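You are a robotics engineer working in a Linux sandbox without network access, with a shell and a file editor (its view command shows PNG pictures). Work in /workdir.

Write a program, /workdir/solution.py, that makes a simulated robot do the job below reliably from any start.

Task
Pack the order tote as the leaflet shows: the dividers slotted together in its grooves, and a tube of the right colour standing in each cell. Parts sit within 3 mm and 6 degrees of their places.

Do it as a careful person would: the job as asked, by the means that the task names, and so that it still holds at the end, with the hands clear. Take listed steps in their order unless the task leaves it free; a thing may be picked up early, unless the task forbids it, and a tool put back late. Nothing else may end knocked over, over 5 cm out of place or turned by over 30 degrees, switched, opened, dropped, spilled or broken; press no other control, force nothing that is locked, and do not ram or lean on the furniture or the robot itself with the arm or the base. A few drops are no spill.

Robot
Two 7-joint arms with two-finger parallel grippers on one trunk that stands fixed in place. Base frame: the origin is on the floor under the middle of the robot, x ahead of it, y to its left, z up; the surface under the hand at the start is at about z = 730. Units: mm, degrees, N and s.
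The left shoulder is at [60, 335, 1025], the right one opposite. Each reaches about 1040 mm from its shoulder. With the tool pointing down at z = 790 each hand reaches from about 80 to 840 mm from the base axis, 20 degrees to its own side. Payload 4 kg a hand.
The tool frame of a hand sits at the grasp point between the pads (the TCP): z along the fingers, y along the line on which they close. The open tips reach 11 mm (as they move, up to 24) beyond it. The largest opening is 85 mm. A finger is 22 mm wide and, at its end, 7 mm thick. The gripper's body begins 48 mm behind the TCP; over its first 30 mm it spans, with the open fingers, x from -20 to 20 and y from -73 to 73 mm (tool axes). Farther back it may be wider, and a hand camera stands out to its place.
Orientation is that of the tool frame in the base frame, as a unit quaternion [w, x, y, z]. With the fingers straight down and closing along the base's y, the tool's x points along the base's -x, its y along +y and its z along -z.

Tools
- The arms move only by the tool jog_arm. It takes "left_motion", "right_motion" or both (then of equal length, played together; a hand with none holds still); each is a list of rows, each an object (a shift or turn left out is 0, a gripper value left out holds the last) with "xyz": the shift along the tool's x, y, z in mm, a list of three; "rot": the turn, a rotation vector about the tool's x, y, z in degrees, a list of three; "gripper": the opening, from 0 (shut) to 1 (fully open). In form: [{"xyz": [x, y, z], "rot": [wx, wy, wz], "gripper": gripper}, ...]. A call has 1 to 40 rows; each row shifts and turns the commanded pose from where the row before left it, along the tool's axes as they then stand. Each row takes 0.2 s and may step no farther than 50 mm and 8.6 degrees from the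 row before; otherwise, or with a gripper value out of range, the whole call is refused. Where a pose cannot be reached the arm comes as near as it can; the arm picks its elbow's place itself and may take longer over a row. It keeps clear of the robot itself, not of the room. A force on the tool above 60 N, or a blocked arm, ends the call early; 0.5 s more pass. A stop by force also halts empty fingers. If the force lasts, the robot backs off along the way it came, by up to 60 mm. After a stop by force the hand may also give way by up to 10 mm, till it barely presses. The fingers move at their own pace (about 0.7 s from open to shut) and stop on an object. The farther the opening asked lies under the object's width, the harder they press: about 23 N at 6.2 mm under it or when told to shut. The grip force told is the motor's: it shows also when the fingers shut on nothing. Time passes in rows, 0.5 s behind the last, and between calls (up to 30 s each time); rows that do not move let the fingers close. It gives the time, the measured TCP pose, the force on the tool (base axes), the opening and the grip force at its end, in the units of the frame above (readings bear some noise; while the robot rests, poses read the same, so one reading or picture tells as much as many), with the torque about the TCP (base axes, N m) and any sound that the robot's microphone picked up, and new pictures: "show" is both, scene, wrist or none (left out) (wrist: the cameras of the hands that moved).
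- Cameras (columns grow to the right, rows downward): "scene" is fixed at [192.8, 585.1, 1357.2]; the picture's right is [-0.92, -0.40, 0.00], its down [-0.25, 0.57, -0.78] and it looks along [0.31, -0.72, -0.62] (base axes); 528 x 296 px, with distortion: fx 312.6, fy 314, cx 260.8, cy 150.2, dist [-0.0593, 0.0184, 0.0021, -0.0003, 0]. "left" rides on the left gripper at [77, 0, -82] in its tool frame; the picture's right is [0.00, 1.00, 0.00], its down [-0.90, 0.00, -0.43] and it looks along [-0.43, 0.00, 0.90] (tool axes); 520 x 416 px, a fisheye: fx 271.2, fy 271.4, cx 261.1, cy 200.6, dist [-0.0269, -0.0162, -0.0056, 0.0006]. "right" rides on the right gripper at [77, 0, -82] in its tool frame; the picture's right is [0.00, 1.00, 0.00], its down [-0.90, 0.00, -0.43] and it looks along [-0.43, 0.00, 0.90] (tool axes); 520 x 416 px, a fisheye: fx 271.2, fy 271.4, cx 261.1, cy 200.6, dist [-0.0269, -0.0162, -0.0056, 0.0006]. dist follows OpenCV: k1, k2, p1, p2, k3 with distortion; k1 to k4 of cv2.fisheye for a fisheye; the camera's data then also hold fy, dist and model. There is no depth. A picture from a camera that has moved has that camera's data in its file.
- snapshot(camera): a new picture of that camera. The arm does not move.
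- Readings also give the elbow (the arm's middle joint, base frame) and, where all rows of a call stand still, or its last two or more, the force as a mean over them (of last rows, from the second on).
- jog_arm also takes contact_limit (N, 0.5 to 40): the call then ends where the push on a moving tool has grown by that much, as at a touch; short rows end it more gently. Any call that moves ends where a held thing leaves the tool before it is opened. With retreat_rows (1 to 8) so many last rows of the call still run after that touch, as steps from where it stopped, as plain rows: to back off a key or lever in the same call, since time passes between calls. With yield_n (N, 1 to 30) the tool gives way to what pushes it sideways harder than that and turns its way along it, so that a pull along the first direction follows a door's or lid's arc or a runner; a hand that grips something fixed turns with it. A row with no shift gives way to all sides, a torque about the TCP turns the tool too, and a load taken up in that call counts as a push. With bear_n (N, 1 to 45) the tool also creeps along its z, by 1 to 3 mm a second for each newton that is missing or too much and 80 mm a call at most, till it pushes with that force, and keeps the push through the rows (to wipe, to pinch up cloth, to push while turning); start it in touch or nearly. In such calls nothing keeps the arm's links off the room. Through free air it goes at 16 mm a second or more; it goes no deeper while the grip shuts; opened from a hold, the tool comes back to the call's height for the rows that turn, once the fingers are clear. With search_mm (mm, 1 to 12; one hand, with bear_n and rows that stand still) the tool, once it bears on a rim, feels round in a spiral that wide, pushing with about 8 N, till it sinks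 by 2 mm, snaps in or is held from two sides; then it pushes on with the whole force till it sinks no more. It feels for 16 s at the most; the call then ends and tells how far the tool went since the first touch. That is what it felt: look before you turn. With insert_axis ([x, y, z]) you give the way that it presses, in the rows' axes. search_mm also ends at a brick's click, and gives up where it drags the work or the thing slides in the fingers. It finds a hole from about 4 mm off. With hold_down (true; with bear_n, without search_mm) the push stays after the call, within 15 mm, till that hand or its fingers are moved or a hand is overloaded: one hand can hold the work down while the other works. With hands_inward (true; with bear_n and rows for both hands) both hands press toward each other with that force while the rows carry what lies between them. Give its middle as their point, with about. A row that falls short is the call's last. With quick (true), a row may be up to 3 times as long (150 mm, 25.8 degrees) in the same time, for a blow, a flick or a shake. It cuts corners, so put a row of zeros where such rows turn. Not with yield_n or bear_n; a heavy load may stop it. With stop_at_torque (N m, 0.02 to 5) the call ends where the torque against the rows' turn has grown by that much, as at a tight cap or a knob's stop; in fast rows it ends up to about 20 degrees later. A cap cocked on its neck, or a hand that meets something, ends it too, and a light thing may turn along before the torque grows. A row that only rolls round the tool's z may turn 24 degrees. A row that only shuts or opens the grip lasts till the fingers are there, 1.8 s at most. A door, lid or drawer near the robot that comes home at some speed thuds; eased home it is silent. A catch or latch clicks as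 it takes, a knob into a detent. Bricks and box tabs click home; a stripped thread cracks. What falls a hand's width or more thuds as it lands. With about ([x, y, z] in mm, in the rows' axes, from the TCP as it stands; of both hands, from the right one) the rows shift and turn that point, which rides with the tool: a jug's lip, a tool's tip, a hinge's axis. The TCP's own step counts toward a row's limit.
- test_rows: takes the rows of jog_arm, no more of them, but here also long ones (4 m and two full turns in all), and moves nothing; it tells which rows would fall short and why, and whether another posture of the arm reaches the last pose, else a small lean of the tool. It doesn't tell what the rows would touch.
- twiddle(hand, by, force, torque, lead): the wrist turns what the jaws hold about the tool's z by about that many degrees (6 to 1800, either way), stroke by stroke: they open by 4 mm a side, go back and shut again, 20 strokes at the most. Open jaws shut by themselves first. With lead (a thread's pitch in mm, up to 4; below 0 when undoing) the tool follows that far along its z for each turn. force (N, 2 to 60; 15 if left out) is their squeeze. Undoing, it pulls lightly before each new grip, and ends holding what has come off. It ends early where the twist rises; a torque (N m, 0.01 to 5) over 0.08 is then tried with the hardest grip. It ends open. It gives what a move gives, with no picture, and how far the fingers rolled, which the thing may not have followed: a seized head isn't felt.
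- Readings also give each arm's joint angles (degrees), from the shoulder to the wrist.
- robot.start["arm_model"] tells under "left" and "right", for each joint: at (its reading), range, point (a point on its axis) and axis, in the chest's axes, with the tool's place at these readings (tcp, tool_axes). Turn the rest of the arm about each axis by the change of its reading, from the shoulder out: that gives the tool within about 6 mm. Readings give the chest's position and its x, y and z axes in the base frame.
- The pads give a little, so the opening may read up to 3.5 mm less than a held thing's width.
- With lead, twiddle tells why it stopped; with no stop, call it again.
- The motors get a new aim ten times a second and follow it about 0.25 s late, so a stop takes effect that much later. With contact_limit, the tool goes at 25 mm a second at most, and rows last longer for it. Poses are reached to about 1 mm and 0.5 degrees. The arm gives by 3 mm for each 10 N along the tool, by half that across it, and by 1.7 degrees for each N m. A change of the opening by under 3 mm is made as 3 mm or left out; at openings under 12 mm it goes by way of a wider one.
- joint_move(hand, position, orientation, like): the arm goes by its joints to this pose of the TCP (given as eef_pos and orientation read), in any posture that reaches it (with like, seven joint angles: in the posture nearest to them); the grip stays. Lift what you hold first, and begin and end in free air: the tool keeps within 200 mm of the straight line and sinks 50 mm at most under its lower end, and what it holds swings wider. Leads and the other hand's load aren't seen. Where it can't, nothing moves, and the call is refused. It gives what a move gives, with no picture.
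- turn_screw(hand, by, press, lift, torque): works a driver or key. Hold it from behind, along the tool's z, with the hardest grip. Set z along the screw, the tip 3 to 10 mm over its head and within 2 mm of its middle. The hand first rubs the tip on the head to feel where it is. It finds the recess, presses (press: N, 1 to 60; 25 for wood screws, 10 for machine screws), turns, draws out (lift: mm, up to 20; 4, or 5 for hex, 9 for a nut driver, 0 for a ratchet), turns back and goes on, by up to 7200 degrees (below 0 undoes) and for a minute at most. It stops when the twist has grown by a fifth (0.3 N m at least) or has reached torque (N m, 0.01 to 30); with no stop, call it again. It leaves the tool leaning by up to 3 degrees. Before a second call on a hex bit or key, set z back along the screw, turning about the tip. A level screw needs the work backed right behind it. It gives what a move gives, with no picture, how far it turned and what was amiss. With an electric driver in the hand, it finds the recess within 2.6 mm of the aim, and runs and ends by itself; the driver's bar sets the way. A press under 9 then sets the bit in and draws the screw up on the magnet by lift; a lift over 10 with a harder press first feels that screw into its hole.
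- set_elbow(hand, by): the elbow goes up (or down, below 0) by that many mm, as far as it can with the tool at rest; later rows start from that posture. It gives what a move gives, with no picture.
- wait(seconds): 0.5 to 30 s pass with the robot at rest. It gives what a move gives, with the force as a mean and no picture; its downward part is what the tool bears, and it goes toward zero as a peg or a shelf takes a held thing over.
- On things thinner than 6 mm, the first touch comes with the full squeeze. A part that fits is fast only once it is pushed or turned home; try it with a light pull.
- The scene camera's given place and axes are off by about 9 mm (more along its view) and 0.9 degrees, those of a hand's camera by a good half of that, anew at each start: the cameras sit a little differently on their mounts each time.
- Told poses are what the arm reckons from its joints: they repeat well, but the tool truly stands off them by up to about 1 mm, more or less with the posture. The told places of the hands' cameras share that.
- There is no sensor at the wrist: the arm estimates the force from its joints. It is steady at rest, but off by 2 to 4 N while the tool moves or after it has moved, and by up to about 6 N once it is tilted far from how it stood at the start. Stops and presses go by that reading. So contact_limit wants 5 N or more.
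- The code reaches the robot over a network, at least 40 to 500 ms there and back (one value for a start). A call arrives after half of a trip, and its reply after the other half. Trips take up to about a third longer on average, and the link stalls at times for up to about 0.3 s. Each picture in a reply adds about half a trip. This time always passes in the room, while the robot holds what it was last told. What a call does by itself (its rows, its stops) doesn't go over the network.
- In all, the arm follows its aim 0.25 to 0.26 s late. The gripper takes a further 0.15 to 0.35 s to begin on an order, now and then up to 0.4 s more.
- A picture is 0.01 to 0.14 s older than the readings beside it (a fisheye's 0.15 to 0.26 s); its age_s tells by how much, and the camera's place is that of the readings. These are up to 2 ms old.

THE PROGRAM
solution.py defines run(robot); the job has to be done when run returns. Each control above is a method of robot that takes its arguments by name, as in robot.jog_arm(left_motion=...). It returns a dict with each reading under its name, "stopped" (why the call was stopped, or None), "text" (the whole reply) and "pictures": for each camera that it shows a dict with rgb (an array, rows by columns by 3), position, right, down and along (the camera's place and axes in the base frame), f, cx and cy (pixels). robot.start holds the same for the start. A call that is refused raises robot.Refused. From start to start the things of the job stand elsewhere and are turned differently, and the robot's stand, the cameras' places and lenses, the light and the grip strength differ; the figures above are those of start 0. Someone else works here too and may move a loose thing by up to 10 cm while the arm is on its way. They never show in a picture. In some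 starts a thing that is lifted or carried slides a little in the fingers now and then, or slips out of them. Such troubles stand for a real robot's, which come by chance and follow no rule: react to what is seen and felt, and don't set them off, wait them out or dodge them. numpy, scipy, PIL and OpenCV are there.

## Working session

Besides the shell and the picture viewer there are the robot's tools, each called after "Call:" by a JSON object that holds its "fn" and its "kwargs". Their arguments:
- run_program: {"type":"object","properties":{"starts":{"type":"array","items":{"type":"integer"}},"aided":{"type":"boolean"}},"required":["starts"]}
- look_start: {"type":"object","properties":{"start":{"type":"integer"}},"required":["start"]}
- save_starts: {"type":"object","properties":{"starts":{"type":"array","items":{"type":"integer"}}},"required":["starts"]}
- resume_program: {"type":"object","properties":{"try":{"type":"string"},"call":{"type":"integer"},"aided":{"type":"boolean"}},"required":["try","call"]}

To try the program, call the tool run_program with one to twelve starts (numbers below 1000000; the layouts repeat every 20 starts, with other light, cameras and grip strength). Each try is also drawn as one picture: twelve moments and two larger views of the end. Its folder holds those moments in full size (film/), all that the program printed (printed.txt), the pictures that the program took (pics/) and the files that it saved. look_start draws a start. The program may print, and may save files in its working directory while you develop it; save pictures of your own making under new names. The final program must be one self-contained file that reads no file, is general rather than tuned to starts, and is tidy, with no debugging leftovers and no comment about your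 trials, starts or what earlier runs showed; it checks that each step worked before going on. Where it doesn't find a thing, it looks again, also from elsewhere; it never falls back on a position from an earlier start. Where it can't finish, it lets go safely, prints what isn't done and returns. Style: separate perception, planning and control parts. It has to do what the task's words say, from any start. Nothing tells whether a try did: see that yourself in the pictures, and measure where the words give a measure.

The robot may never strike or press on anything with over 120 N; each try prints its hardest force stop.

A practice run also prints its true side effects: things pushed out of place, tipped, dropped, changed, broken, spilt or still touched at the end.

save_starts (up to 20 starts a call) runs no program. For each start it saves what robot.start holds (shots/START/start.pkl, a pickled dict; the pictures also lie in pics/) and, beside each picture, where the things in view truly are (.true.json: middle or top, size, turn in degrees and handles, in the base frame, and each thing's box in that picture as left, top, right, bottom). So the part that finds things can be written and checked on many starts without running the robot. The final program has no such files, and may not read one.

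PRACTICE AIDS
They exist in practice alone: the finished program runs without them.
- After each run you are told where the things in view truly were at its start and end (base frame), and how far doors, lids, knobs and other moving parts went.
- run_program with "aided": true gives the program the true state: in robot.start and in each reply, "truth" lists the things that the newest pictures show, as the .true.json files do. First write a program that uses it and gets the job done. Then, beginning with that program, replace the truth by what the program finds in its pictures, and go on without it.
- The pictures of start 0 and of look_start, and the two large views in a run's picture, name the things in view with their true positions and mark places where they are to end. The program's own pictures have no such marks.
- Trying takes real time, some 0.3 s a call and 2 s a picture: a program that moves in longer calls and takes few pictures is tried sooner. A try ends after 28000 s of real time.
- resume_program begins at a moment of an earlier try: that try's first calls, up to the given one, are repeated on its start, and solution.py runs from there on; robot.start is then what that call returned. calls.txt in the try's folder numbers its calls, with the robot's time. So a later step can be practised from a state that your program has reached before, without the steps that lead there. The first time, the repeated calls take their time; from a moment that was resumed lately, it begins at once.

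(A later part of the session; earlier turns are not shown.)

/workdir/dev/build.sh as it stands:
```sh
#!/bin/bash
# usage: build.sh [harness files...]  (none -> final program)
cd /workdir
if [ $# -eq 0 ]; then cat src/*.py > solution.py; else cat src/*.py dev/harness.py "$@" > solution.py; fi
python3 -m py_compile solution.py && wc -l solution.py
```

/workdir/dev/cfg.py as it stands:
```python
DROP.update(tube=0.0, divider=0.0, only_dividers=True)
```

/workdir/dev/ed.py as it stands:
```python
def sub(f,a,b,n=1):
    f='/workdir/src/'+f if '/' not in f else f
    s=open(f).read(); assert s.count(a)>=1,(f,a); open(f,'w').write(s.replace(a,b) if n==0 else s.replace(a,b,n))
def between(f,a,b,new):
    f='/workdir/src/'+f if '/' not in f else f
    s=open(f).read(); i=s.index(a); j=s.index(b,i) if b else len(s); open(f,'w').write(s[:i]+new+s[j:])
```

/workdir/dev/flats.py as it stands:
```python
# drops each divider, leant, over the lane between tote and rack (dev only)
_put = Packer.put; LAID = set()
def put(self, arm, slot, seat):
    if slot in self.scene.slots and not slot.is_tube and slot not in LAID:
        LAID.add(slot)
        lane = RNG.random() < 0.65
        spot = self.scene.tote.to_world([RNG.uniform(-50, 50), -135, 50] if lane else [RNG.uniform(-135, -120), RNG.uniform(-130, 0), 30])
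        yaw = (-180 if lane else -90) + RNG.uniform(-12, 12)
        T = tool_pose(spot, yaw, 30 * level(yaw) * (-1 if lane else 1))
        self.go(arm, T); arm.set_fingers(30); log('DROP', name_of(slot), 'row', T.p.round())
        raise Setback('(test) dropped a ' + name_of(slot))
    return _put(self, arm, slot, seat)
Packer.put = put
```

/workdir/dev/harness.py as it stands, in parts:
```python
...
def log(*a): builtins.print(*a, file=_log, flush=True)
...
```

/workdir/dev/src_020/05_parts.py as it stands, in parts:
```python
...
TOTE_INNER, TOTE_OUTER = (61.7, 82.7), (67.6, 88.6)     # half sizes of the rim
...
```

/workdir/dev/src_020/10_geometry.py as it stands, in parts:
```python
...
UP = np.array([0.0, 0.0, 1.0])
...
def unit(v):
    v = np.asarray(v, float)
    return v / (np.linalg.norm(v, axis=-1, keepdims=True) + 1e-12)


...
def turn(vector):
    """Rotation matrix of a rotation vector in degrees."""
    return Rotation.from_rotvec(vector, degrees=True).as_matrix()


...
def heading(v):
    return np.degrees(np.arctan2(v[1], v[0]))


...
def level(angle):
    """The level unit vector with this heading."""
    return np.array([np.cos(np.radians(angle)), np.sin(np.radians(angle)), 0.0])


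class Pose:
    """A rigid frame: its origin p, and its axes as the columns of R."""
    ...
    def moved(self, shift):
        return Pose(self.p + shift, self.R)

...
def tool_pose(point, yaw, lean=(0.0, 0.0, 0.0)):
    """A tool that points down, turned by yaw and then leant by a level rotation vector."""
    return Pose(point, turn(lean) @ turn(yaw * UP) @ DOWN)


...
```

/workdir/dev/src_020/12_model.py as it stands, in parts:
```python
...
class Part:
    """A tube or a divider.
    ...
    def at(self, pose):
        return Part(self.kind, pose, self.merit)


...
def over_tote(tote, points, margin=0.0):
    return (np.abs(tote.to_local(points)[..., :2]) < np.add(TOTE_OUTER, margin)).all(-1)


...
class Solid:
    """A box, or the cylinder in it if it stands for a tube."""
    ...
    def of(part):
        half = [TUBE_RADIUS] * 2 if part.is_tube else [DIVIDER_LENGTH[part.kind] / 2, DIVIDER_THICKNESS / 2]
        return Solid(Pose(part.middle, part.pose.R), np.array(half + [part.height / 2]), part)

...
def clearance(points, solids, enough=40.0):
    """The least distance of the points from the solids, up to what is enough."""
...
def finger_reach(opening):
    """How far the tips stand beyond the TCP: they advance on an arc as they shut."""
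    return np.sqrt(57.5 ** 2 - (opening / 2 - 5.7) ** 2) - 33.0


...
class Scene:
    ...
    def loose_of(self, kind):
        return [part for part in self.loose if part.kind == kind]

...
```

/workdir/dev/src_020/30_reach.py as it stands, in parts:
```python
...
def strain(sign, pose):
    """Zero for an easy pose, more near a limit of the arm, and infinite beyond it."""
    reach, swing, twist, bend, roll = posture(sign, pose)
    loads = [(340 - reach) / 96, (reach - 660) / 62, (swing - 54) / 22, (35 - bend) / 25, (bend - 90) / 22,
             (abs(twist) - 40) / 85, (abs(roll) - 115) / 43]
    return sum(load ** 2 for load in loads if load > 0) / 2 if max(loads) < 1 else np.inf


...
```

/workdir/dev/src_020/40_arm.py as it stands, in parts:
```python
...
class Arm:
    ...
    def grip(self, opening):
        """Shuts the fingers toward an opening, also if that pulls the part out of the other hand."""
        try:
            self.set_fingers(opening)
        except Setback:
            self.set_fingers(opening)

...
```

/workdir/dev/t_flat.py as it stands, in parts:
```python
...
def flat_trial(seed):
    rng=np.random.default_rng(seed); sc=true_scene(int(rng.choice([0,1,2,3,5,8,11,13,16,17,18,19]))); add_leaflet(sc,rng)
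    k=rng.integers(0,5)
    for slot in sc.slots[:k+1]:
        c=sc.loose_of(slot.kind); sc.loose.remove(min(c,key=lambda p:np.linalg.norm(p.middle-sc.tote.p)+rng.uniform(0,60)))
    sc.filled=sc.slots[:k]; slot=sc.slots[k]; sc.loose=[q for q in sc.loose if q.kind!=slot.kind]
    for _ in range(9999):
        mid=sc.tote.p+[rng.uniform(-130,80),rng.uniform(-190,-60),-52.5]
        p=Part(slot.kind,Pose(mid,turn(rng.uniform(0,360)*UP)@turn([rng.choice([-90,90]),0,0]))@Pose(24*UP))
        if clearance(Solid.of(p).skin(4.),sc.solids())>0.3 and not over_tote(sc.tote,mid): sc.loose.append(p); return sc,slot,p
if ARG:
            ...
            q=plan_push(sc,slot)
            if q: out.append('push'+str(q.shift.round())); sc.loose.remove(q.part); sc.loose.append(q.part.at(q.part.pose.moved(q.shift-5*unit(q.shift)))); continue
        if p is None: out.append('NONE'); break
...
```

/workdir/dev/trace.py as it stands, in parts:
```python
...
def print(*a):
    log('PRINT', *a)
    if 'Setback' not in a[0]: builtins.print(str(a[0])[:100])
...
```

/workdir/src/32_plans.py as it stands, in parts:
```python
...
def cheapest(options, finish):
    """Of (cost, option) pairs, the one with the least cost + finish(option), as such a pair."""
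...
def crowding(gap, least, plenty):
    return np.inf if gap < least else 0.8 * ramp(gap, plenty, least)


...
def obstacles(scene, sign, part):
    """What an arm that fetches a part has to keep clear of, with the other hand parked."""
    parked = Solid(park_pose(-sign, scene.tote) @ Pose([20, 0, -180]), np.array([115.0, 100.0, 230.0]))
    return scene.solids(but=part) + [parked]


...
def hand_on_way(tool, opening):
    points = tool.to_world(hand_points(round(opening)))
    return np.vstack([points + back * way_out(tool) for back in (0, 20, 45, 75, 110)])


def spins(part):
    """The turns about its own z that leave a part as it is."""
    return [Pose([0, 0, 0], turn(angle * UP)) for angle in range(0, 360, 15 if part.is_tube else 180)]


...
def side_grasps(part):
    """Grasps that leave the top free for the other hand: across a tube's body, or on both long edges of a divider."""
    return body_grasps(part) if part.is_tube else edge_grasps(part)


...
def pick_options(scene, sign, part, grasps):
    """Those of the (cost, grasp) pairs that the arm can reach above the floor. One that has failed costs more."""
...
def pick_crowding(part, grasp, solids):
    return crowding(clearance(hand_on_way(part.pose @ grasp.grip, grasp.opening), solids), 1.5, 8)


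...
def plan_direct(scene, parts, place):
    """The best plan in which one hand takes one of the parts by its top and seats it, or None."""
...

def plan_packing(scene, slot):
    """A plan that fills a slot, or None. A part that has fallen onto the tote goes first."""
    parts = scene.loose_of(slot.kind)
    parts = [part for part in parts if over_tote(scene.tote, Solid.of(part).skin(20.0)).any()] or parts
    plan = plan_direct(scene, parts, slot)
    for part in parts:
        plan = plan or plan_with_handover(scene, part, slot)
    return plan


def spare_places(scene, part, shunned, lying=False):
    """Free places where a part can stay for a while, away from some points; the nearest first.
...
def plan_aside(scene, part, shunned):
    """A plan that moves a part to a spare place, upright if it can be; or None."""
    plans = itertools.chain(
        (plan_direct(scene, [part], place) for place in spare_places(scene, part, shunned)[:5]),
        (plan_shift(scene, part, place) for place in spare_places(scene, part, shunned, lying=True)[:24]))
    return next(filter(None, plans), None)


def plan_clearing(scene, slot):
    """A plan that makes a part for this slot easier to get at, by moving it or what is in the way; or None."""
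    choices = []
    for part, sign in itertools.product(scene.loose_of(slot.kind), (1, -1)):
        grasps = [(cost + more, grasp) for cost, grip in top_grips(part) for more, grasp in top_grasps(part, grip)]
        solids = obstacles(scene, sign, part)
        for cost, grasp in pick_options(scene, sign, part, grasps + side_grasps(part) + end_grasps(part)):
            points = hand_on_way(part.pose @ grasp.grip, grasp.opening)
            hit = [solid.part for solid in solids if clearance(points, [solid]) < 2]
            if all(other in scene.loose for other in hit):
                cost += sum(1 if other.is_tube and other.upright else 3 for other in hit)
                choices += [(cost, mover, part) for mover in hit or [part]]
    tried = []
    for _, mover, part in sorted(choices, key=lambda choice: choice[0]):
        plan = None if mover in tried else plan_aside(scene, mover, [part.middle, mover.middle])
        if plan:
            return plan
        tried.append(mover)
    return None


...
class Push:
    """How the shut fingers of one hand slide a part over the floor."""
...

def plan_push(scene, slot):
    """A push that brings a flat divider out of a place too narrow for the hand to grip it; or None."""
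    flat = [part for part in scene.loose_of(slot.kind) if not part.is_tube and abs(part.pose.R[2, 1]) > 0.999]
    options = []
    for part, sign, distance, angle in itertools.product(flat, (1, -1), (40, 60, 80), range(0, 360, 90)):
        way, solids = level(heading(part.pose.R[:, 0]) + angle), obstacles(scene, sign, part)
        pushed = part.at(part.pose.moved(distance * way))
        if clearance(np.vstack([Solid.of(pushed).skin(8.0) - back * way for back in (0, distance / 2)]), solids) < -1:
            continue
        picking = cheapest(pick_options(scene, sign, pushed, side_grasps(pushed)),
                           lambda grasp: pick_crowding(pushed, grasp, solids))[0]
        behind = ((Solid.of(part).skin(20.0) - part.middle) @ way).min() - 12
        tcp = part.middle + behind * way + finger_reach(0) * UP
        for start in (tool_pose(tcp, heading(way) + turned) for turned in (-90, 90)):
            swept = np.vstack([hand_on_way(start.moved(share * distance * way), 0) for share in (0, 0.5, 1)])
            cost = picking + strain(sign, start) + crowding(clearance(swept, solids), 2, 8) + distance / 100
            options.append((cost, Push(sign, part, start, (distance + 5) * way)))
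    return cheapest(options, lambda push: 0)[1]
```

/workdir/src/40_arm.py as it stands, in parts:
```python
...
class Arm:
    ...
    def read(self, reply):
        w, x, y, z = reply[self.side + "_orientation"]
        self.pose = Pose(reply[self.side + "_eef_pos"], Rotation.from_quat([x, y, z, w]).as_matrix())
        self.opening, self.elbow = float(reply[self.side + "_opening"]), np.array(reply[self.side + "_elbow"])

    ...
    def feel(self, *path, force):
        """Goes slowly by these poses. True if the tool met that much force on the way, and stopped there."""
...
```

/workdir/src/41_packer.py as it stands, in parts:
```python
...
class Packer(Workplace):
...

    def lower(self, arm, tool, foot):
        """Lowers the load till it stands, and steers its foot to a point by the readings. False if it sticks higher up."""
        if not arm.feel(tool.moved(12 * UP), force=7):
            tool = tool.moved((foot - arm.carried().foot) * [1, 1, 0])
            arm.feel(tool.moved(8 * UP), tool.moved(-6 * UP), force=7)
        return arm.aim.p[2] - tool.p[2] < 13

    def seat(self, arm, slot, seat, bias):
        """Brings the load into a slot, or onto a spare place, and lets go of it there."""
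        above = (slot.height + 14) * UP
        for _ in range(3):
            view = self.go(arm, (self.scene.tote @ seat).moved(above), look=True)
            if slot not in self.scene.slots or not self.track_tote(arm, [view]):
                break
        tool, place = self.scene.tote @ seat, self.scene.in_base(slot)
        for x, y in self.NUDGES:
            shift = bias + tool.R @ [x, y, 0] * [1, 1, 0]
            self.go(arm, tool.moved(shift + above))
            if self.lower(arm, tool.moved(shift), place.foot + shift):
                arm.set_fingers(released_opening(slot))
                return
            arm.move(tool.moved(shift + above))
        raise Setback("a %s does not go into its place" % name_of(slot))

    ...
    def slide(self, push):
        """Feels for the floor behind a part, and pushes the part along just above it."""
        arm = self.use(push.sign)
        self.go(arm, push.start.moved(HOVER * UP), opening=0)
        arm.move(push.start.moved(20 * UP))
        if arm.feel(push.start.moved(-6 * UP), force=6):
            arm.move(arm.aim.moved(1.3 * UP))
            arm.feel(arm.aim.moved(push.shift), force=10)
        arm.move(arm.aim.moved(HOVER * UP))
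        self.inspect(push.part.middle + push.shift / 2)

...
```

View /workdir/viz/a.png

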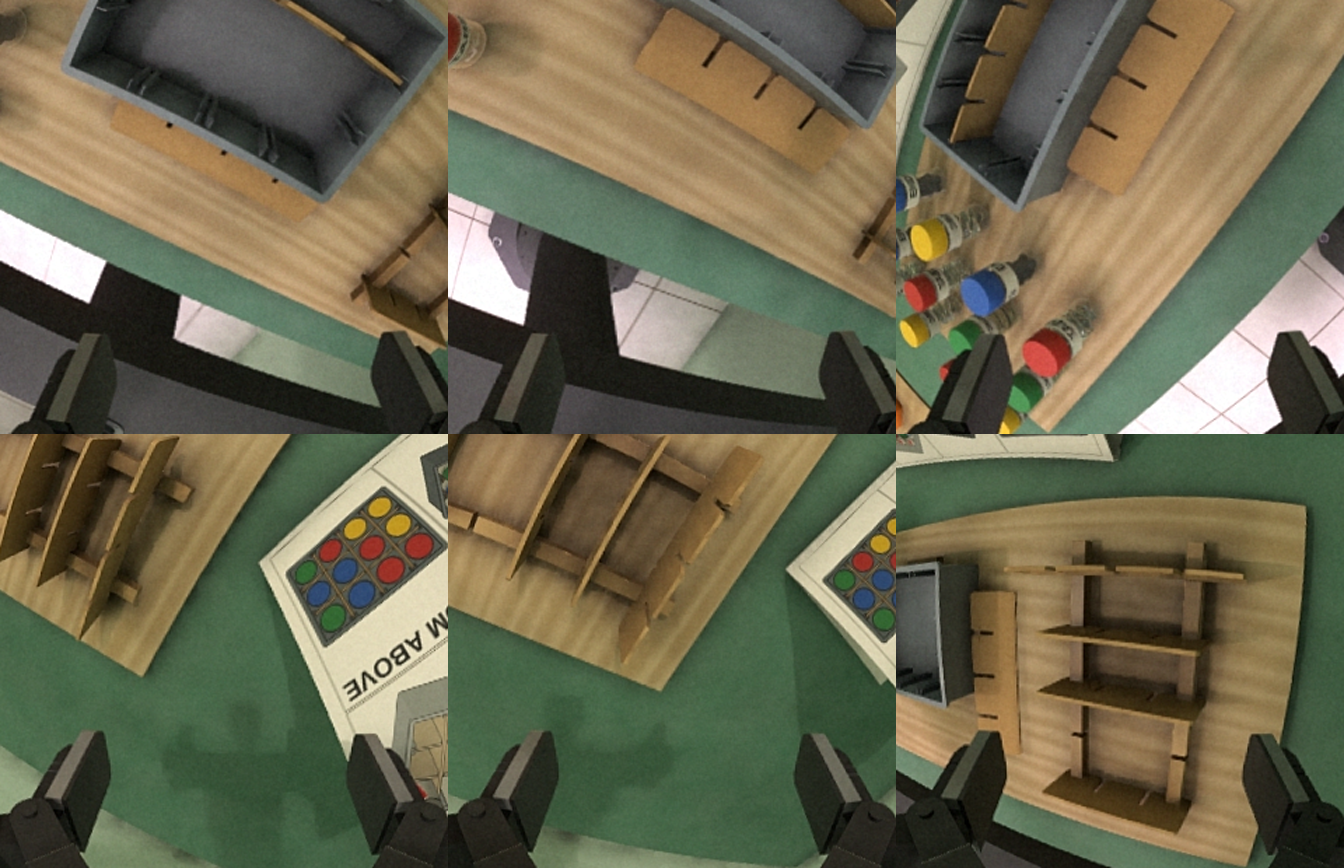

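```bash
cd /workdir && python3 - <<'EOF'
exec(open('dev/ed.py').read())
between('32_plans.py','def plan_packing(scene, slot):','    plan = plan_direct(scene, parts, slot)','''def candidates(scene, slot):
    """The loose parts for a slot. One that has fallen onto the tote goes first."""
    parts = scene.loose_of(slot.kind)
    return [part for part in parts if over_tote(scene.tote, Solid.of(part).skin(20.0), -6).any()] or parts


def plan_packing(scene, slot):
    """A plan that fills a slot, or None."""
    parts = candidates(scene, slot)
''')
sub('32_plans.py','itertools.product(scene.loose_of(slot.kind), (1, -1)):','itertools.product(candidates(scene, slot), (1, -1)):')
between('32_plans.py','def plan_push(scene, slot):','','''def plan_push(scene, slot):
    """A push that brings a fallen divider out of a place too narrow for the hand to grip it; or None."""
    fallen = [part for part in candidates(scene, slot) if not (part.is_tube or part.upright)]
    options = []
    for part, sign, distance, angle in itertools.product(fallen, (1, -1), (45, 65, 85), range(0, 360, 90)):
        skin, solids = Solid.of(part).skin(8.0), obstacles(scene, sign, part)
        way = level(heading(part.pose.R[:, 0]) + angle)
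        if clearance(np.vstack([skin + share * distance * way for share in (0.5, 1)]), solids) < -2.5:
            continue
        pushed = part.at(part.pose.moved((distance - 5) * way))
        picking = cheapest(pick_options(scene, sign, pushed, side_grasps(pushed)),
                           lambda grasp: pick_crowding(pushed, grasp, solids))[0]
        behind = part.middle + (((skin - part.middle) @ way).min() - 12) * way
        behind[2] = skin[:, 2].min() + finger_reach(0)
        for aside, turned in itertools.product((0, -8, 8), (-90, 90)):
            start = tool_pose(behind + aside * np.cross(UP, way), heading(way) + turned)
            swept = np.vstack([hand_on_way(start.moved(share * distance * way), 0) for share in (0, 0.5, 1)])
            cost = picking + strain(sign, start) + crowding(clearance(swept, solids), 2, 8) + abs(aside) / 20
            options.append((cost + distance / 100, Push(sign, part, start, (distance + 5) * way)))
    return cheapest(options, lambda push: 0)[1]


''')
sub('41_packer.py','arm.feel(push.start.moved(-6 * UP), force=6)','arm.feel(push.start.moved(-10 * UP), force=6)')
sub('41_packer.py','''    def lower(self, arm, tool, foot):
        """Lowers the load till it stands, and steers its foot to a point by the readings. False if it sticks higher up."""''','''    def lower(self, arm, tool, foot):
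        """Lowers the load till it stands, steering its foot to a point by the readings. Gives the way that is left."""''')
sub('41_packer.py','return arm.aim.p[2] - tool.p[2] < 13','return arm.aim.p[2] - tool.p[2]')
sub('41_packer.py','''            if self.lower(arm, tool.moved(shift), place.foot + shift):''','''            if self.lower(arm, tool.moved(shift), place.foot + shift) < sag:''')
sub('41_packer.py','''        for x, y in self.NUDGES:''','''        sag = 13 if slot.is_tube or slot in self.scene.slots else 8     # how far the load may have slid in the fingers
        for x, y in self.NUDGES:''')
sub('/workdir/dev/t_flat.py','''        if clearance(Solid.of(p).skin(4.),sc.solids())>0.3''','''        if seed>=1000:
            side=rng.choice([-90,180,180,-90,0]); out=level(side); half=TOTE_OUTER[int(side==-90)]; t=rng.uniform(60,80)
            R=turn((side+90)*UP)@turn([-t,0,0])@turn([rng.choice([0,180]),0,0]); mid=sc.tote.p+out*(half+24*np.sin(np.radians(t))+1.5)+level(side+90)*rng.uniform(-50,50)+[0,0,-52.5+24*np.cos(np.radians(t))]
            p=Part(slot.kind,Pose(mid,R)@Pose(24*UP)); sk=Solid.of(p).skin(6.); assert (sk[sk[:,2].argmax()]-mid)@out<0
        if clearance(Solid.of(p).skin(4.),sc.solids())>0.3''')
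sub('/workdir/dev/t_flat.py','q.shift-5*unit(q.shift)','q.shift-8*unit(q.shift)')
EOF
timeout 570 python3 dev/t_flat.py 1000 1030
```

```text
1000 short [ -22. -114.] yaw 0 push[-50.   0.   0.] push[-50.   0.   0.] Rshift-89/0 RH 25s
1001 short [-91. -41.] yaw 90 push[ -0. -50.   0.] push[ -0. -50.   0.] Rshift-68/0 RH 21s
1002 long [-93.  13.] yaw 90 push[ 0. 50.  0.] Rshift79/-65 RH 13s
1003 long [ 92. -36.] yaw -90 push[ -0. -50.   0.] Rshift43/-56 RH 13s
1004 long [-92.  29.] yaw 90 NONE 5s
1005 long [ -33. -112.] yaw 0 Rshift79/-74 RH 4s
1006 long [-93.  42.] yaw 90 Rshift79/-74 RH 9s
1007 long [-90.   2.] yaw 90 push[ 0. 70.  0.] Rshift91/-56 RH 11s
1008 long [-91.  30.] yaw 90 NONE 4s
1009 long [ -44. -111.] yaw 0 Rshift31/-74 RH 5s
1010 long [  37. -113.] yaw 0 Rshift79/65 RH 5s
1011 long [-90.   1.] yaw 90 push[ 0. 70.  0.] Rshift43/-56 RH 12s
1012 long [ -17. -113.] yaw 0 Rshift79/-74 RH 6s
1013 short [92. 10.] yaw -90 push[ 0. 70.  0.] Rshift43/46 RH 10s
1014 short [-92.  32.] yaw 90 push[ 0. 50.  0.] Laside Laside push[ 0. 50.  0.] Rshift-68/0 53s
1015 long [-91. -44.] yaw 90 Rshift79/74 RH 7s
1016 long [  24. -112.] yaw 0 Rshift31/74 RH 7s
1017 short [-92.  44.] yaw 90 NONE 4s
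1018 short [ -14. -113.] yaw 0 push[-50.   0.   0.] push[-50.   0.   0.] Rshift-116/0 RH 20s
1019 long [-92.  21.] yaw 90 push[ 0. 50.  0.] Rshift79/-56 RH 13s
1020 short [  23. -114.] yaw 0 push[50.  0.  0.] Rshift43/46 RH 8s
1021 long [  -6. -113.] yaw 0 push[-50.   0.   0.] Rshift79/-56 RH 13s
1022 long [  37. -113.] yaw 0 Rshift31/65 RH 5s
1023 long [ -19. -112.] yaw 0 Rshift31/-74 RH 7s
1024 long [-92. -49.] yaw 90 Rshift31/74 RH 7s
1025 short [  36. -111.] yaw 0 Rshift91/54 RH 11s
1026 long [  -6. -112.] yaw 0 push[-50.   0.   0.] Rshift31/-74 RH 12s
1027 long [  17. -113.] yaw 0 Rshift31/74 RH 7s
1028 short [-93.  12.] yaw 90 push[ 0. 70.  0.] Laside Laside NONE 72s
1029 short [ -12. -114.] yaw 0 push[-50.   0.   0.] push[-50.   0.   0.] Rshift-116/0 RH 34s
ok 25 of 30
```

```bash
cd /workdir && python3 - <<'EOF'
exec(open('dev/ed.py').read())
sub('32_plans.py','lying=True)[:24]))','lying=True)[:30]))')
sub('32_plans.py','''itertools.product((0, -8, 8), (-90, 90)):''','''itertools.product((0, -8, 8), (-90, 90, -45, 45, -135, 135)) if picking < np.inf else []:''')
sub('32_plans.py','''            cost = picking + strain(sign, start) + crowding(clearance(swept, solids), 2, 8) + abs(aside) / 20
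            options.append((cost + distance / 100, Push(sign, part, start, (distance + 5) * way)))''','''            cost = picking + distance / 100 + abs(aside) / 20 + (abs(turned) != 90) + strain(sign, start)
            options.append((cost + crowding(clearance(swept, solids), 2, 8), Push(sign, part, start, (distance + 5) * way)))''')
EOF
cat > dev/t10.py <<'EOF'
import sys; A=sys.argv[1:]; sys.argv=['x']
exec(open('/workdir/dev/t_flat.py').read())
sc,slot,p=flat_trial(int(A[0])); p.pose=p.pose.moved([float(A[1]),float(A[2]),0]); print(p.middle-sc.tote.p,p.tilt)
for sign in (1,-1):
    sol=obstacles(sc,sign,p)
    for c,g in pick_options(sc,sign,p,side_grasps(p)):
        k=pick_crowding(p,g,sol)
        if k<9 and g.opening-g.width<10:
            pl=[q for q in spare_places(sc,p,[],True)]; best=-99
            for place in pl:
                spin=min(spins(place),key=lambda spin:(place.pose@spin@g.grip).R[2,2]); t=sc.tote@place.pose@spin@g.grip
                best=max(best,clearance(hand_on_way(t,g.opening),sol))
            print(sign,round(c,2),g.grip.p.round(),(p.pose@g.grip).R[:,2],g.firm,round(k,2),'lay %.1f'%best,len(pl))
EOF
python3 dev/t10.py 1000 -42 0 | head -20; for s in 1004 1008 1014 1017 1028; do python3 dev/t_flat.py $s $((s+1)) | head -1; done
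```

```text
[ -63.96 -113.71  -48.2 ] 79.67991163784345
1 4.45 [-46. -15. -21.] [ 0.  0. -1.] False 0.0 lay 4.0 30
1 4.51 [-46. -15. -21.] [ 0.  0. -1.] False 0.0 lay 4.0 30
1 4.65 [-54. -15. -21.] [ 0.  0. -1.] False 0.0 lay 4.0 30
1 4.7 [-54. -15. -21.] [ 0.  0. -1.] False 0.0 lay 4.0 30
-1 4.51 [-46. -15. -21.] [ 0.  0. -1.] False 0.0 lay 4.0 30
-1 4.81 [-46. -15. -21.] [ 0.  0. -1.] False 0.0 lay 4.0 30
-1 4.72 [-54. -15. -21.] [ 0.  0. -1.] False 0.0 lay 4.0 30
-1 5.01 [-54. -15. -21.] [ 0.  0. -1.] False 0.0 lay 4.0 30
1004 long [-92.  29.] yaw 90 NONE 5s
1008 long [-91.  30.] yaw 90 NONE 4s
1014 short [-92.  32.] yaw 90 push[ 0. 50.  0.] Rshift79/-46 RH 24s
1017 short [-92.  44.] yaw 90 NONE 4s
1028 short [-93.  12.] yaw 90 push[ 0. 70.  0.] Rshift79/-46 RH 32s
```

```bash
cd /workdir && python3 - <<'EOF'
exec(open('dev/ed.py').read())
between('32_plans.py','def plan_push(scene, slot):','','''def pushes(sign, part, way, distance):
    """The (cost, push) pairs for sliding a part so far: squarely or askew, at its middle or beside it."""
    skin = Solid.of(part).skin(20.0)
    behind = part.middle + (((skin - part.middle) @ way).min() - 14) * way
    behind[2] = skin[:, 2].min() + finger_reach(0)
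    for aside, turned in itertools.product((0, -10, 10), range(0, 360, 45)):
        start = tool_pose(behind + aside * np.cross(UP, way), heading(way) + turned)
        yield (distance / 100 + abs(aside) / 20 + (turned % 180 != 90) + strain(sign, start),
               Push(sign, part, start, (distance + 10) * way))


def plan_push(scene, slot):
    """A push that brings a fallen divider out of a place too narrow for the hand to grip it; or None."""
    fallen = [part for part in candidates(scene, slot) if not (part.is_tube or part.upright)]
    options = []
    for part, sign, distance, angle in itertools.product(fallen, (1, -1), (40, 60, 80), range(0, 360, 90)):
        way, solids = level(heading(part.pose.R[:, 0]) + angle), obstacles(scene, sign, part)
        halfway, pushed = (part.at(part.pose.moved(share * distance * way)) for share in (0.5, 1))
        if all(clearance(Solid.of(there).skin(8.0), solids) > -2.5 for there in (halfway, pushed)):
            picking = cheapest(pick_options(scene, sign, pushed, side_grasps(pushed)),
                               lambda grasp: pick_crowding(pushed, grasp, solids))[0]
            options += [(picking + cost, push) for cost, push in pushes(sign, part, way, distance)]

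    def room(push):
        swept = np.vstack([hand_on_way(push.start.moved(share * push.shift), 0) for share in (0, 0.5, 1)])
        return crowding(clearance(swept, obstacles(scene, push.sign, push.part)), 1.5, 8)

    return cheapest(options, room)[1]


''')
EOF
timeout 580 python3 dev/t_flat.py 1000 1030 | grep -E "push|NONE|ok"
```

```text
1000 short [ -22. -114.] yaw 0 push[-50.   0.   0.] Rshift79/-46 RH 21s
1001 short [-91. -41.] yaw 90 push[ -0. -50.   0.] Rshift91/46 RH 17s
1002 long [-93.  13.] yaw 90 push[ 0. 50.  0.] Rshift79/-65 RH 13s
1003 long [ 92. -36.] yaw -90 push[ -0. -50.   0.] Rshift43/-56 RH 11s
1004 long [-92.  29.] yaw 90 NONE 6s
1007 long [-90.   2.] yaw 90 push[ 0. 70.  0.] Rshift91/-56 RH 11s
1008 long [-91.  30.] yaw 90 NONE 4s
1011 long [-90.   1.] yaw 90 push[ 0. 70.  0.] Rshift43/-56 RH 12s
1013 short [92. 10.] yaw -90 push[ 0. 70.  0.] Rshift43/46 RH 11s
1014 short [-92.  32.] yaw 90 push[ 0. 50.  0.] Rshift79/-46 RH 24s
1017 short [-92.  44.] yaw 90 NONE 5s
1018 short [ -14. -113.] yaw 0 push[-50.   0.   0.] Rshift31/-46 RH 16s
1019 long [-92.  21.] yaw 90 push[ 0. 50.  0.] Rshift79/-56 RH 12s
1020 short [  23. -114.] yaw 0 push[50.  0.  0.] Rshift43/46 RH 8s
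1021 long [  -6. -113.] yaw 0 push[-50.   0.   0.] Rshift79/-56 RH 12s
1026 long [  -6. -112.] yaw 0 push[-50.   0.   0.] Rshift31/-74 RH 9s
1028 short [-93.  12.] yaw 90 push[ 0. 70.  0.] Rshift79/-46 RH 23s
1029 short [ -12. -114.] yaw 0 push[-50.   0.   0.] Rshift79/-46 RH 23s
ok 27 of 30
```

```bash
cd /workdir && dev/build.sh dev/trace.py dev/drops.py dev/cfg.py dev/flats.py
```

```text
2293 solution.py
```

Call:
{"fn": "run_program", "kwargs": {"starts": [510,511,513,516], "aided": true}}

```text
start 510: the program ran to its end; ended at 1392 s after 647 calls; force stops 0; side effects: none; picture: runs/024_start510/film.png
truly, at the start (base frame, mm): long divider middle [410.0, -325.0, 763.0], turned -90.0 degrees; long divider middle [545.0, -325.0, 763.0], turned -90.0 degrees; short divider middle [365.0, -325.0, 763.0], turned -90.0 degrees; short divider middle [455.0, -325.0, 763.0], turned -90.0 degrees; short divider middle [500.0, -325.0, 763.0], turned -90.0 degrees; red capped tube middle [560.0, 225.0, 777.0], turned -42.0 degrees; red capped tube middle [420.0, 226.0, 777.0], turned -55.0 degrees; blue capped tube middle [419.0, 88.0, 777.0], turned -34.0 degrees; green capped tube middle [419.0, 156.0, 777.0], turned -77.0 degrees; yellow capped tube middle [492.0, 89.0, 777.0], turned -70.0 degrees; red capped tube middle [490.0, 160.0, 777.0], turned -91.0 degrees; blue capped tube middle [562.0, 90.0, 777.0], turned -108.0 degrees; blue capped tube middle [560.0, 159.0, 777.0], turned -73.0 degrees; yellow capped tube middle [350.0, 224.0, 777.0], turned -118.0 degrees; yellow capped tube middle [490.0, 224.0, 777.0], turned -69.0 degrees; red capped tube middle [349.0, 90.0, 777.0], turned -67.0 degrees
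truly, at the end (base frame, mm): long divider middle [512.0, -74.0, 767.0], turned -90.0 degrees; long divider middle [470.0, -75.0, 767.0], turned -90.0 degrees; short divider middle [491.0, -75.0, 767.0], turned 0.0 degrees; short divider middle [491.0, -32.0, 767.0], turned 0.0 degrees; short divider middle [492.0, -117.0, 767.0], turned 0.0 degrees; red capped tube middle [560.0, 225.0, 777.0], turned -42.0 degrees; red capped tube middle [420.0, 226.0, 777.0], turned -55.0 degrees; blue capped tube middle [419.0, 88.0, 777.0], turned -34.0 degrees; green capped tube middle [419.0, 156.0, 777.0], turned -77.0 degrees; yellow capped tube middle [492.0, 89.0, 777.0], turned -70.0 degrees; red capped tube middle [490.0, 160.0, 777.0], turned -91.0 degrees; blue capped tube middle [562.0, 90.0, 777.0], turned -108.0 degrees; blue capped tube middle [560.0, 159.0, 777.0], turned -73.0 degrees; yellow capped tube middle [350.0, 224.0, 777.0], turned -118.0 degrees; yellow capped tube middle [490.0, 224.0, 777.0], turned -69.0 degrees; red capped tube middle [349.0, 90.0, 777.0], turned -67.0 degrees
The tote is packed.

start 511: the program ran to its end; ended at 1244 s after 569 calls; force stops 0; side effects: tote long is still touched; picture: runs/024_start511/film.png
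truly, at the start (base frame, mm): long divider middle [460.0, -175.0, 763.0], turned -90.0 degrees; long divider middle [595.0, -175.0, 763.0], turned -90.0 degrees; short divider middle [415.0, -175.0, 763.0], turned -90.0 degrees; short divider middle [505.0, -175.0, 763.0], turned -90.0 degrees; short divider middle [550.0, -175.0, 763.0], turned -90.0 degrees; red capped tube middle [610.0, 375.0, 777.0], turned -42.0 degrees; red capped tube middle [470.0, 376.0, 777.0], turned -55.0 degrees; blue capped tube middle [469.0, 238.0, 777.0], turned -34.0 degrees; green capped tube middle [469.0, 306.0, 777.0], turned -77.0 degrees; yellow capped tube middle [542.0, 239.0, 777.0], turned -70.0 degrees; red capped tube middle [540.0, 310.0, 777.0], turned -91.0 degrees; blue capped tube middle [612.0, 240.0, 777.0], turned -108.0 degrees; blue capped tube middle [610.0, 309.0, 777.0], turned -73.0 degrees; yellow capped tube middle [400.0, 374.0, 777.0], turned -118.0 degrees; yellow capped tube middle [540.0, 374.0, 777.0], turned -69.0 degrees; red capped tube middle [399.0, 240.0, 777.0], turned -67.0 degrees
truly, at the end (base frame, mm): long divider middle [545.0, 68.0, 774.0], turned -87.0 degrees; long divider middle [402.0, 512.0, 1001.0], turned 90.0 degrees; short divider middle [416.0, -175.0, 763.0], turned -90.0 degrees; short divider middle [506.0, -175.0, 763.0], turned -90.0 degrees; short divider middle [551.0, -175.0, 763.0], turned -90.0 degrees; red capped tube middle [610.0, 375.0, 777.0], turned -42.0 degrees; red capped tube middle [470.0, 376.0, 777.0], turned -55.0 degrees; blue capped tube middle [470.0, 238.0, 777.0], turned -34.0 degrees; green capped tube middle [469.0, 306.0, 777.0], turned -77.0 degrees; yellow capped tube middle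 [542.0, 239.0, 777.0], turned -70.0 degrees; red capped tube middle [540.0, 310.0, 777.0], turned -91.0 degrees; yellow capped tube middle [400.0, 374.0, 777.0], turned -118.0 degrees; yellow capped tube middle [540.0, 374.0, 777.0], turned -69.0 degrees; red capped tube middle [399.0, 240.0, 777.0], turned -67.0 degrees; green capped tube middle [399.0, 307.0, 777.0], turned -95.0 degrees
Stopped: a long divider could not be brought into its place.
While standing down: a long divider does not go into its place.
Not finished. Still to be packed: long divider, short divider, short divider, short divider.

start 513: the program ran to its end; ended at 538 s after 208 calls; force stops 0; side effects: none; picture: runs/024_start513/film.png
truly, at the start (base frame, mm): long divider middle [360.0, -225.0, 763.0], turned -90.0 degrees; long divider middle [495.0, -225.0, 763.0], turned -90.0 degrees; short divider middle [315.0, -225.0, 763.0], turned -90.0 degrees; short divider middle [405.0, -225.0, 763.0], turned -90.0 degrees; short divider middle [450.0, -225.0, 763.0], turned -90.0 degrees; red capped tube middle [613.0, 278.0, 768.0], turned 84.0 degrees; red capped tube middle [370.0, 326.0, 777.0], turned -55.0 degrees; blue capped tube middle [369.0, 188.0, 777.0], turned -34.0 degrees; green capped tube middle [369.0, 256.0, 777.0], turned -77.0 degrees; yellow capped tube middle [432.0, 158.0, 777.0], turned 46.0 degrees; red capped tube middle [440.0, 259.0, 777.0], turned -91.0 degrees; blue capped tube middle [512.0, 190.0, 777.0], turned -108.0 degrees; blue capped tube middle [510.0, 259.0, 777.0], turned -73.0 degrees; yellow capped tube middle [300.0, 324.0, 777.0], turned -118.0 degrees; yellow capped tube middle [440.0, 324.0, 777.0], turned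 -69.0 degrees; red capped tube middle [299.0, 190.0, 777.0], turned -67.0 degrees
truly, at the end (base frame, mm): long divider middle [461.0, 25.0, 767.0], turned -90.0 degrees; long divider middle [453.0, -84.0, 747.0], turned 180.0 degrees; short divider middle [315.0, -225.0, 763.0], turned -90.0 degrees; short divider middle [405.0, -225.0, 763.0], turned -90.0 degrees; short divider middle [450.0, -225.0, 763.0], turned -90.0 degrees; red capped tube middle [613.0, 278.0, 768.0], turned 84.0 degrees; red capped tube middle [370.0, 326.0, 777.0], turned -55.0 degrees; blue capped tube middle [369.0, 188.0, 777.0], turned -34.0 degrees; green capped tube middle [369.0, 256.0, 777.0], turned -77.0 degrees; yellow capped tube middle [432.0, 158.0, 777.0], turned 46.0 degrees; red capped tube middle [440.0, 259.0, 777.0], turned -91.0 degrees; blue capped tube middle [512.0, 190.0, 777.0], turned -108.0 degrees; blue capped tube middle [510.0, 259.0, 777.0], turned -73.0 degrees; yellow capped tube middle [300.0, 324.0, 777.0], turned -118.0 degrees; yellow capped tube middle [440.0, 324.0, 777.0], turned -69.0 degrees; red capped tube middle [299.0, 190.0, 777.0], turned -67.0 degrees
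Stopped: a long divider could not be brought into its place.
Not finished. Still to be packed: long divider, short divider, short divider, short divider.

start 516: the program ran to its end; ended at 575 s after 248 calls; force stops 0; side effects: none; picture: runs/024_start516/film.png
truly, at the start (base frame, mm): long divider middle [360.0, -375.0, 763.0], turned -90.0 degrees; long divider middle [495.0, -375.0, 763.0], turned -90.0 degrees; short divider middle [315.0, -375.0, 763.0], turned -90.0 degrees; short divider middle [405.0, -375.0, 763.0], turned -90.0 degrees; short divider middle [450.0, -375.0, 763.0], turned -90.0 degrees; red capped tube middle [619.0, 201.0, 768.0], turned 99.0 degrees; red capped tube middle [370.0, 176.0, 777.0], turned -55.0 degrees; blue capped tube middle [369.0, 38.0, 777.0], turned -34.0 degrees; green capped tube middle [369.0, 106.0, 777.0], turned -77.0 degrees; yellow capped tube middle [442.0, 39.0, 777.0], turned -70.0 degrees; red capped tube middle [440.0, 110.0, 777.0], turned -91.0 degrees; blue capped tube middle [512.0, 40.0, 777.0], turned -108.0 degrees; blue capped tube middle [510.0, 109.0, 777.0], turned -73.0 degrees; yellow capped tube middle [300.0, 174.0, 777.0], turned -118.0 degrees; yellow capped tube middle [440.0, 174.0, 777.0], turned -69.0 degrees; red capped tube middle [299.0, 40.0, 777.0], turned -67.0 degrees
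truly, at the end (base frame, mm): long divider middle [461.0, -124.0, 767.0], turned -90.0 degrees; long divider middle [392.0, -234.0, 747.0], turned 180.0 degrees; short divider middle [315.0, -375.0, 763.0], turned -90.0 degrees; short divider middle [405.0, -375.0, 763.0], turned -90.0 degrees; short divider middle [450.0, -375.0, 763.0], turned -90.0 degrees; red capped tube middle [619.0, 201.0, 768.0], turned 99.0 degrees; red capped tube middle [370.0, 176.0, 777.0], turned -55.0 degrees; blue capped tube middle [369.0, 38.0, 777.0], turned -34.0 degrees; green capped tube middle [369.0, 106.0, 777.0], turned -77.0 degrees; yellow capped tube middle [442.0, 39.0, 777.0], turned -70.0 degrees; red capped tube middle [440.0, 110.0, 777.0], turned -91.0 degrees; blue capped tube middle [512.0, 40.0, 777.0], turned -108.0 degrees; blue capped tube middle [510.0, 109.0, 777.0], turned -73.0 degrees; yellow capped tube middle [300.0, 174.0, 777.0], turned -118.0 degrees; yellow capped tube middle [440.0, 174.0, 777.0], turned -69.0 degrees; red capped tube middle [299.0, 40.0, 777.0], turned -67.0 degrees
Stopped: a long divider could not be brought into its place.
Not finished. Still to be packed: long divider, short divider, short divider, short divider.
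```

```bash
cd /workdir && cat > dev/story2.sh <<'EOF'
#!/bin/bash
for d in "$@"; do echo "== $d"; grep -E "^(PLAN|PRINT|DROP|Trace|PUSH)" $d/log.txt | grep -v "(test)" | sed -E 's/ z\[([^,]*), ([^,]*), ([^]]*)\] x\[[^]]*\]/ T\3/; s/ m[01]\.[0-9]+//; s/([0-9]{2,})\.[0-9]*/\1/g; s/\. / /g; s/\.\]/]/g; s/ +/ /g; s/\[ /[/g; s/ -> [a-z]+ /->/; s/open [0-9]+ //; s/ grip \[0 0 4\]//; s/PRINT (Setback: )?/!/; s/a (long|short) divider //; s/ divider//; s/PLAN //; s/ row.*//; s/slipped out of the (.).*/slip\1/;s/ HO.*/ HO/' | uniq -c | sed -E 's/^ +1 //; s/^ +//' | tr '\n' ';' | cut -c1-${W:-1800}; echo; done
EOF
chmod +x dev/story2.sh; dev/story2.sh runs/024_*; for s in 513 516; do grep ^ODD runs/024_start$s/log.txt | tail -2 | cut -c1-200; done
```

```text
== runs/024_start510
-1 long[544 -325 763 ]->[21 0 -2] ;DROP long;-1 long[410 -325 763 ]->[21 0 -2] ;-1 long[391 -171 740] T0.0->[43 -250 -40] grip [-56 20 -24] ;-1 long[557 -324 752] T0.0->[-21 0 -2] grip [-79 -13 -24] HO;DROP long;-1 long[389 -153 740] T0.0->[-67 -250 -40] grip [-74 20 -24] ;-1 long[399 -326 752] T0.0->[-21 0 -2] grip [-70 13 -24] HO;!the fingers met something on their way to a long.;-1 long[400 -326 752] T0.0->[-21 0 -2] grip [-79 13 -24] HO;-1 short[500 -325 763 ]->[0 42 -2] ;!the right hand cannot reach [366 -194 823].;!slipr;-1 short[452 -249 763 ]->[0 42 -2] ;2 !does not go into its place.;!does not stand where it was put.;-1 short[454 -325 763 ]->[0 42 -2] ;-1 short[410 -316 763 ]->[0 0 -2] ;!slipr;-1 short[365 -324 763 ]->[0 0 -2] ;-1 short[416 -247 747] T-0.04->[0 -42 -2] grip [-60 16 -24] HO;!slipr;-1 short[418 -254 747] T-0.07->[0 -42 -2] grip [-60 16 -24] HO;!the left hand cannot reach [513 -210 843].;-1 short[360 -123 740] T0.0->[-100 -250 -40] grip [46 -20 -24] ;!slipr;-1 short[347 -130 740]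 T0.0->[-160 -250 -40] grip [46 -20 -24] ;-1 short[351 -324 752] T0.0->[0 -42 -2] grip [-46 -18 -24] HO;!The tote is packed.;

== runs/024_start511
-1 long[593 -176 763 ]->[21 0 -2] ;DROP long;-1 long[459 -175 763 ]->[21 0 -2] ;-1 long[443 -55 758] T0.52->[-21 0 -2] grip [-38 18 -24] HO;!the fingers missed a long.;-1 long[456 -53 746] T-0.07->[-21 0 -2] grip [-38 14 -24] HO;!the left hand cannot reach [565 -60 843].;-1 long[382 57 741] T-0.07->[-21 0 -2] grip [-56 16 -25] HO;!does not stand where it was put.;-1 long[517 76 778] T1.0->[-21 0 -2] ;!does not stand where it was put.;1 long[517 83 778] T1.0->[-21 0 -2] ;!does not go into its place.;1 long[518 78 802] T0.96->[-21 0 -2] ;!does not stand where it was put.;1 long[518 81 777] T1.0->[-21 0 -2] ;!does not stand where it was put.;1 long[518 78 778] T1.0->[-21 0 -2] grip [21 0 4] ;!does not stand where it was put.;1 long[517 83 776] T1.0->[-21 0 -2] grip [-21 0 4] ;4 !does not go into its place.;!Stopped: could not be brought into its place.;!While standing down: does not go into its place.;!Not finished Still to be packed: long, short divider, short divider, short divider.;

== runs/024_start513
-1 long[495 -225 763 ]->[21 0 -2] ;DROP long;-1 long[360 -224 763 ]->[21 0 -2] ;10 !no long can be taken.;!Stopped: could not be brought into its place.;!Not finished Still to be packed: long, short divider, short divider, short divider.;

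== runs/024_start516
-1 long[494 -375 763 ]->[21 0 -2] ;!the right hand cannot reach [316 -223 823].;-1 long[359 -375 763 ]->[21 0 -2] ;-1 long[494 -375 763 ]->[-21 0 -2] ;DROP long;9 !no long can be taken.;!Stopped: could not be brought into its place.;!Not finished Still to be packed: long, short divider, short divider, short divider.;

ODD long[453.7 -84.5 746.1] z[0.01, 0.95, 0.3] x[1.0, -0.01, -0.01] m0.67 || TRUE long[453. -84. 747.] t74 y180
ODD long[453.4 -84.2 745.1] z[0.01, 0.96, 0.27] x[1.0, -0.01, -0.0] m0.88 || TRUE long[453. -84. 747.] t74 y180
ODD long[ 392.1 -234.4  747.2] z[-0.0, 0.95, 0.31] x[-1.0, 0.0, -0.01] m0.77 || TRUE long[ 392. -234.  747.] t74 y180
ODD long[ 392.6 -234.9  746.8] z[-0.0, 0.95, 0.31] x[1.0, -0.0, 0.01] m0.92 || TRUE long[ 392. -234.  747.] t74 y180
```

```bash
cd /workdir && L=runs/024_start511/log.txt; grep -n -E "^(PLAN|PRINT|DROP|ODD|REFIT (put|hand))" $L | sed -E 's/ x\[[^]]*\]//g' | uniq | cut -c1-175 | sed -n 4,30p
```

```text
75:DROP long divider row [410. -53. 823.]
76:PRINT Setback: (test) dropped a long divider.
90:ODD  || TRUE long[ 461. -175.  763.] t4 y-90; long[444. -53. 760.] t56 y-96; short[ 414. -175.  763.] t4 y-90
99:ODD long[443.6 -55.6 758.1] z[0.85, -0.05, 0.52] m0.92 || TRUE long[ 461. -175.  763.] t4 y-90; long[444. -53. 760.] t56 y-96; short[ 414. -175.  763.] t4 y-90
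101:PLAN -1 long[ 459.2 -175.1  763. ] m0.83 -> long [21.  0. -2.] open 25 grip [0. 0. 4.] 
119:REFIT put long[560.2  74.6 767. ] m1.00 => [ 0.4 -0.  -0.2] m0.96
120:PLAN -1 long[443.6 -55.6 758.1] z[0.85, -0.05, 0.52] m0.92 -> long [-21.   0.  -2.] open 59 grip [-38.  18. -24.] HO [420.   74.6 960. ]
131:PRINT Setback: the fingers missed a long divider.
142:ODD long[456.5 -53.1 745.4] z[0.99, 0.13, -0.06] m0.75 || TRUE long[458. -51. 747.] t91 y-83
152:ODD long[456.8 -53.2 746.4] z[0.99, 0.12, -0.07] m0.88 || TRUE long[458. -51. 747.] t91 y-83
154:PLAN -1 long[456.8 -53.2 746.4] z[0.99, 0.12, -0.07] m0.88 -> long [-21.   0.  -2.] open 59 grip [-38.  14. -24.] HO [420.   74.8 960. ]
191:PRINT Setback: the left hand cannot reach [565. -60. 843.].
209:ODD long[381.4  58.  740.8] z[0.34, -0.94, 0.01] m0.85 || TRUE long[555.  76. 773.] t5 y-96; long[383.  58. 743.] t88 y20
220:ODD long[381.4  58.  740.8] z[0.34, -0.94, 0.01] m0.85 || TRUE long[555.  76. 773.] t5 y-96; long[383.  58. 743.] t88 y20
232:ODD long[381.4  58.  740.8] z[0.34, -0.94, 0.01] m0.85 || TRUE long[555.  76. 773.] t5 y-96; long[383.  58. 743.] t88 y20
244:ODD long[381.4  58.  740.8] z[0.34, -0.94, 0.01] m0.85 || TRUE long[555.  76. 773.] t5 y-96; long[383.  58. 743.] t88 y20
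254:ODD long[381.4  58.  740.8] z[0.34, -0.94, 0.01] m0.85 || TRUE long[555.  76. 773.] t5 y-96; long[383.  58. 743.] t88 y20
269:ODD long[381.4  58.  740.8] z[0.34, -0.94, 0.01] m0.85 || TRUE long[555.  76. 773.] t5 y-96; long[383.  58. 743.] t88 y20
280:ODD long[381.4  58.  740.8] z[0.34, -0.94, 0.01] m0.85 || TRUE long[555.  76. 773.] t5 y-96; long[383.  58. 743.] t88 y20
292:ODD long[382.9  57.6 741.4] z[0.36, -0.93, -0.07] m0.79 || TRUE long[555.  76. 773.] t5 y-96; long[383.  58. 743.] t88 y20
302:ODD long[382.9  57.6 741.4] z[0.36, -0.93, -0.07] m0.79 || TRUE long[555.  76. 773.] t5 y-96; long[383.  58. 743.] t88 y20
313:ODD long[382.9  57.6 741.4] z[0.36, -0.93, -0.07] m0.79 || TRUE long[555.  76. 773.] t5 y-96; long[383.  58. 743.] t88 y20
315:PLAN -1 long[382.9  57.6 741.4] z[0.36, -0.93, -0.07] m0.79 -> long [-21.   0.  -2.] open 59 grip [-56.  16. -25.] HO [420.  75. 960.]
355:REFIT put long[519.5  78.  767. ] m1.00 => [0.3 0.8 9.7] m0.94
356:PRINT Setback: a long divider does not stand where it was put.
368:ODD long[517.7  76.1 778.6] z[0.06, -0.04, 1.0] m0.82 || TRUE long[560.  75. 773.] t4 y-96; long[518.  78. 776.] t4 y84
370:PLAN -1 long[517.7  76.1 778.6] z[0.06, -0.04, 1.0] m0.82 -> long [-21.   0.  -2.] open 25 grip [0. 0. 4.] 
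```

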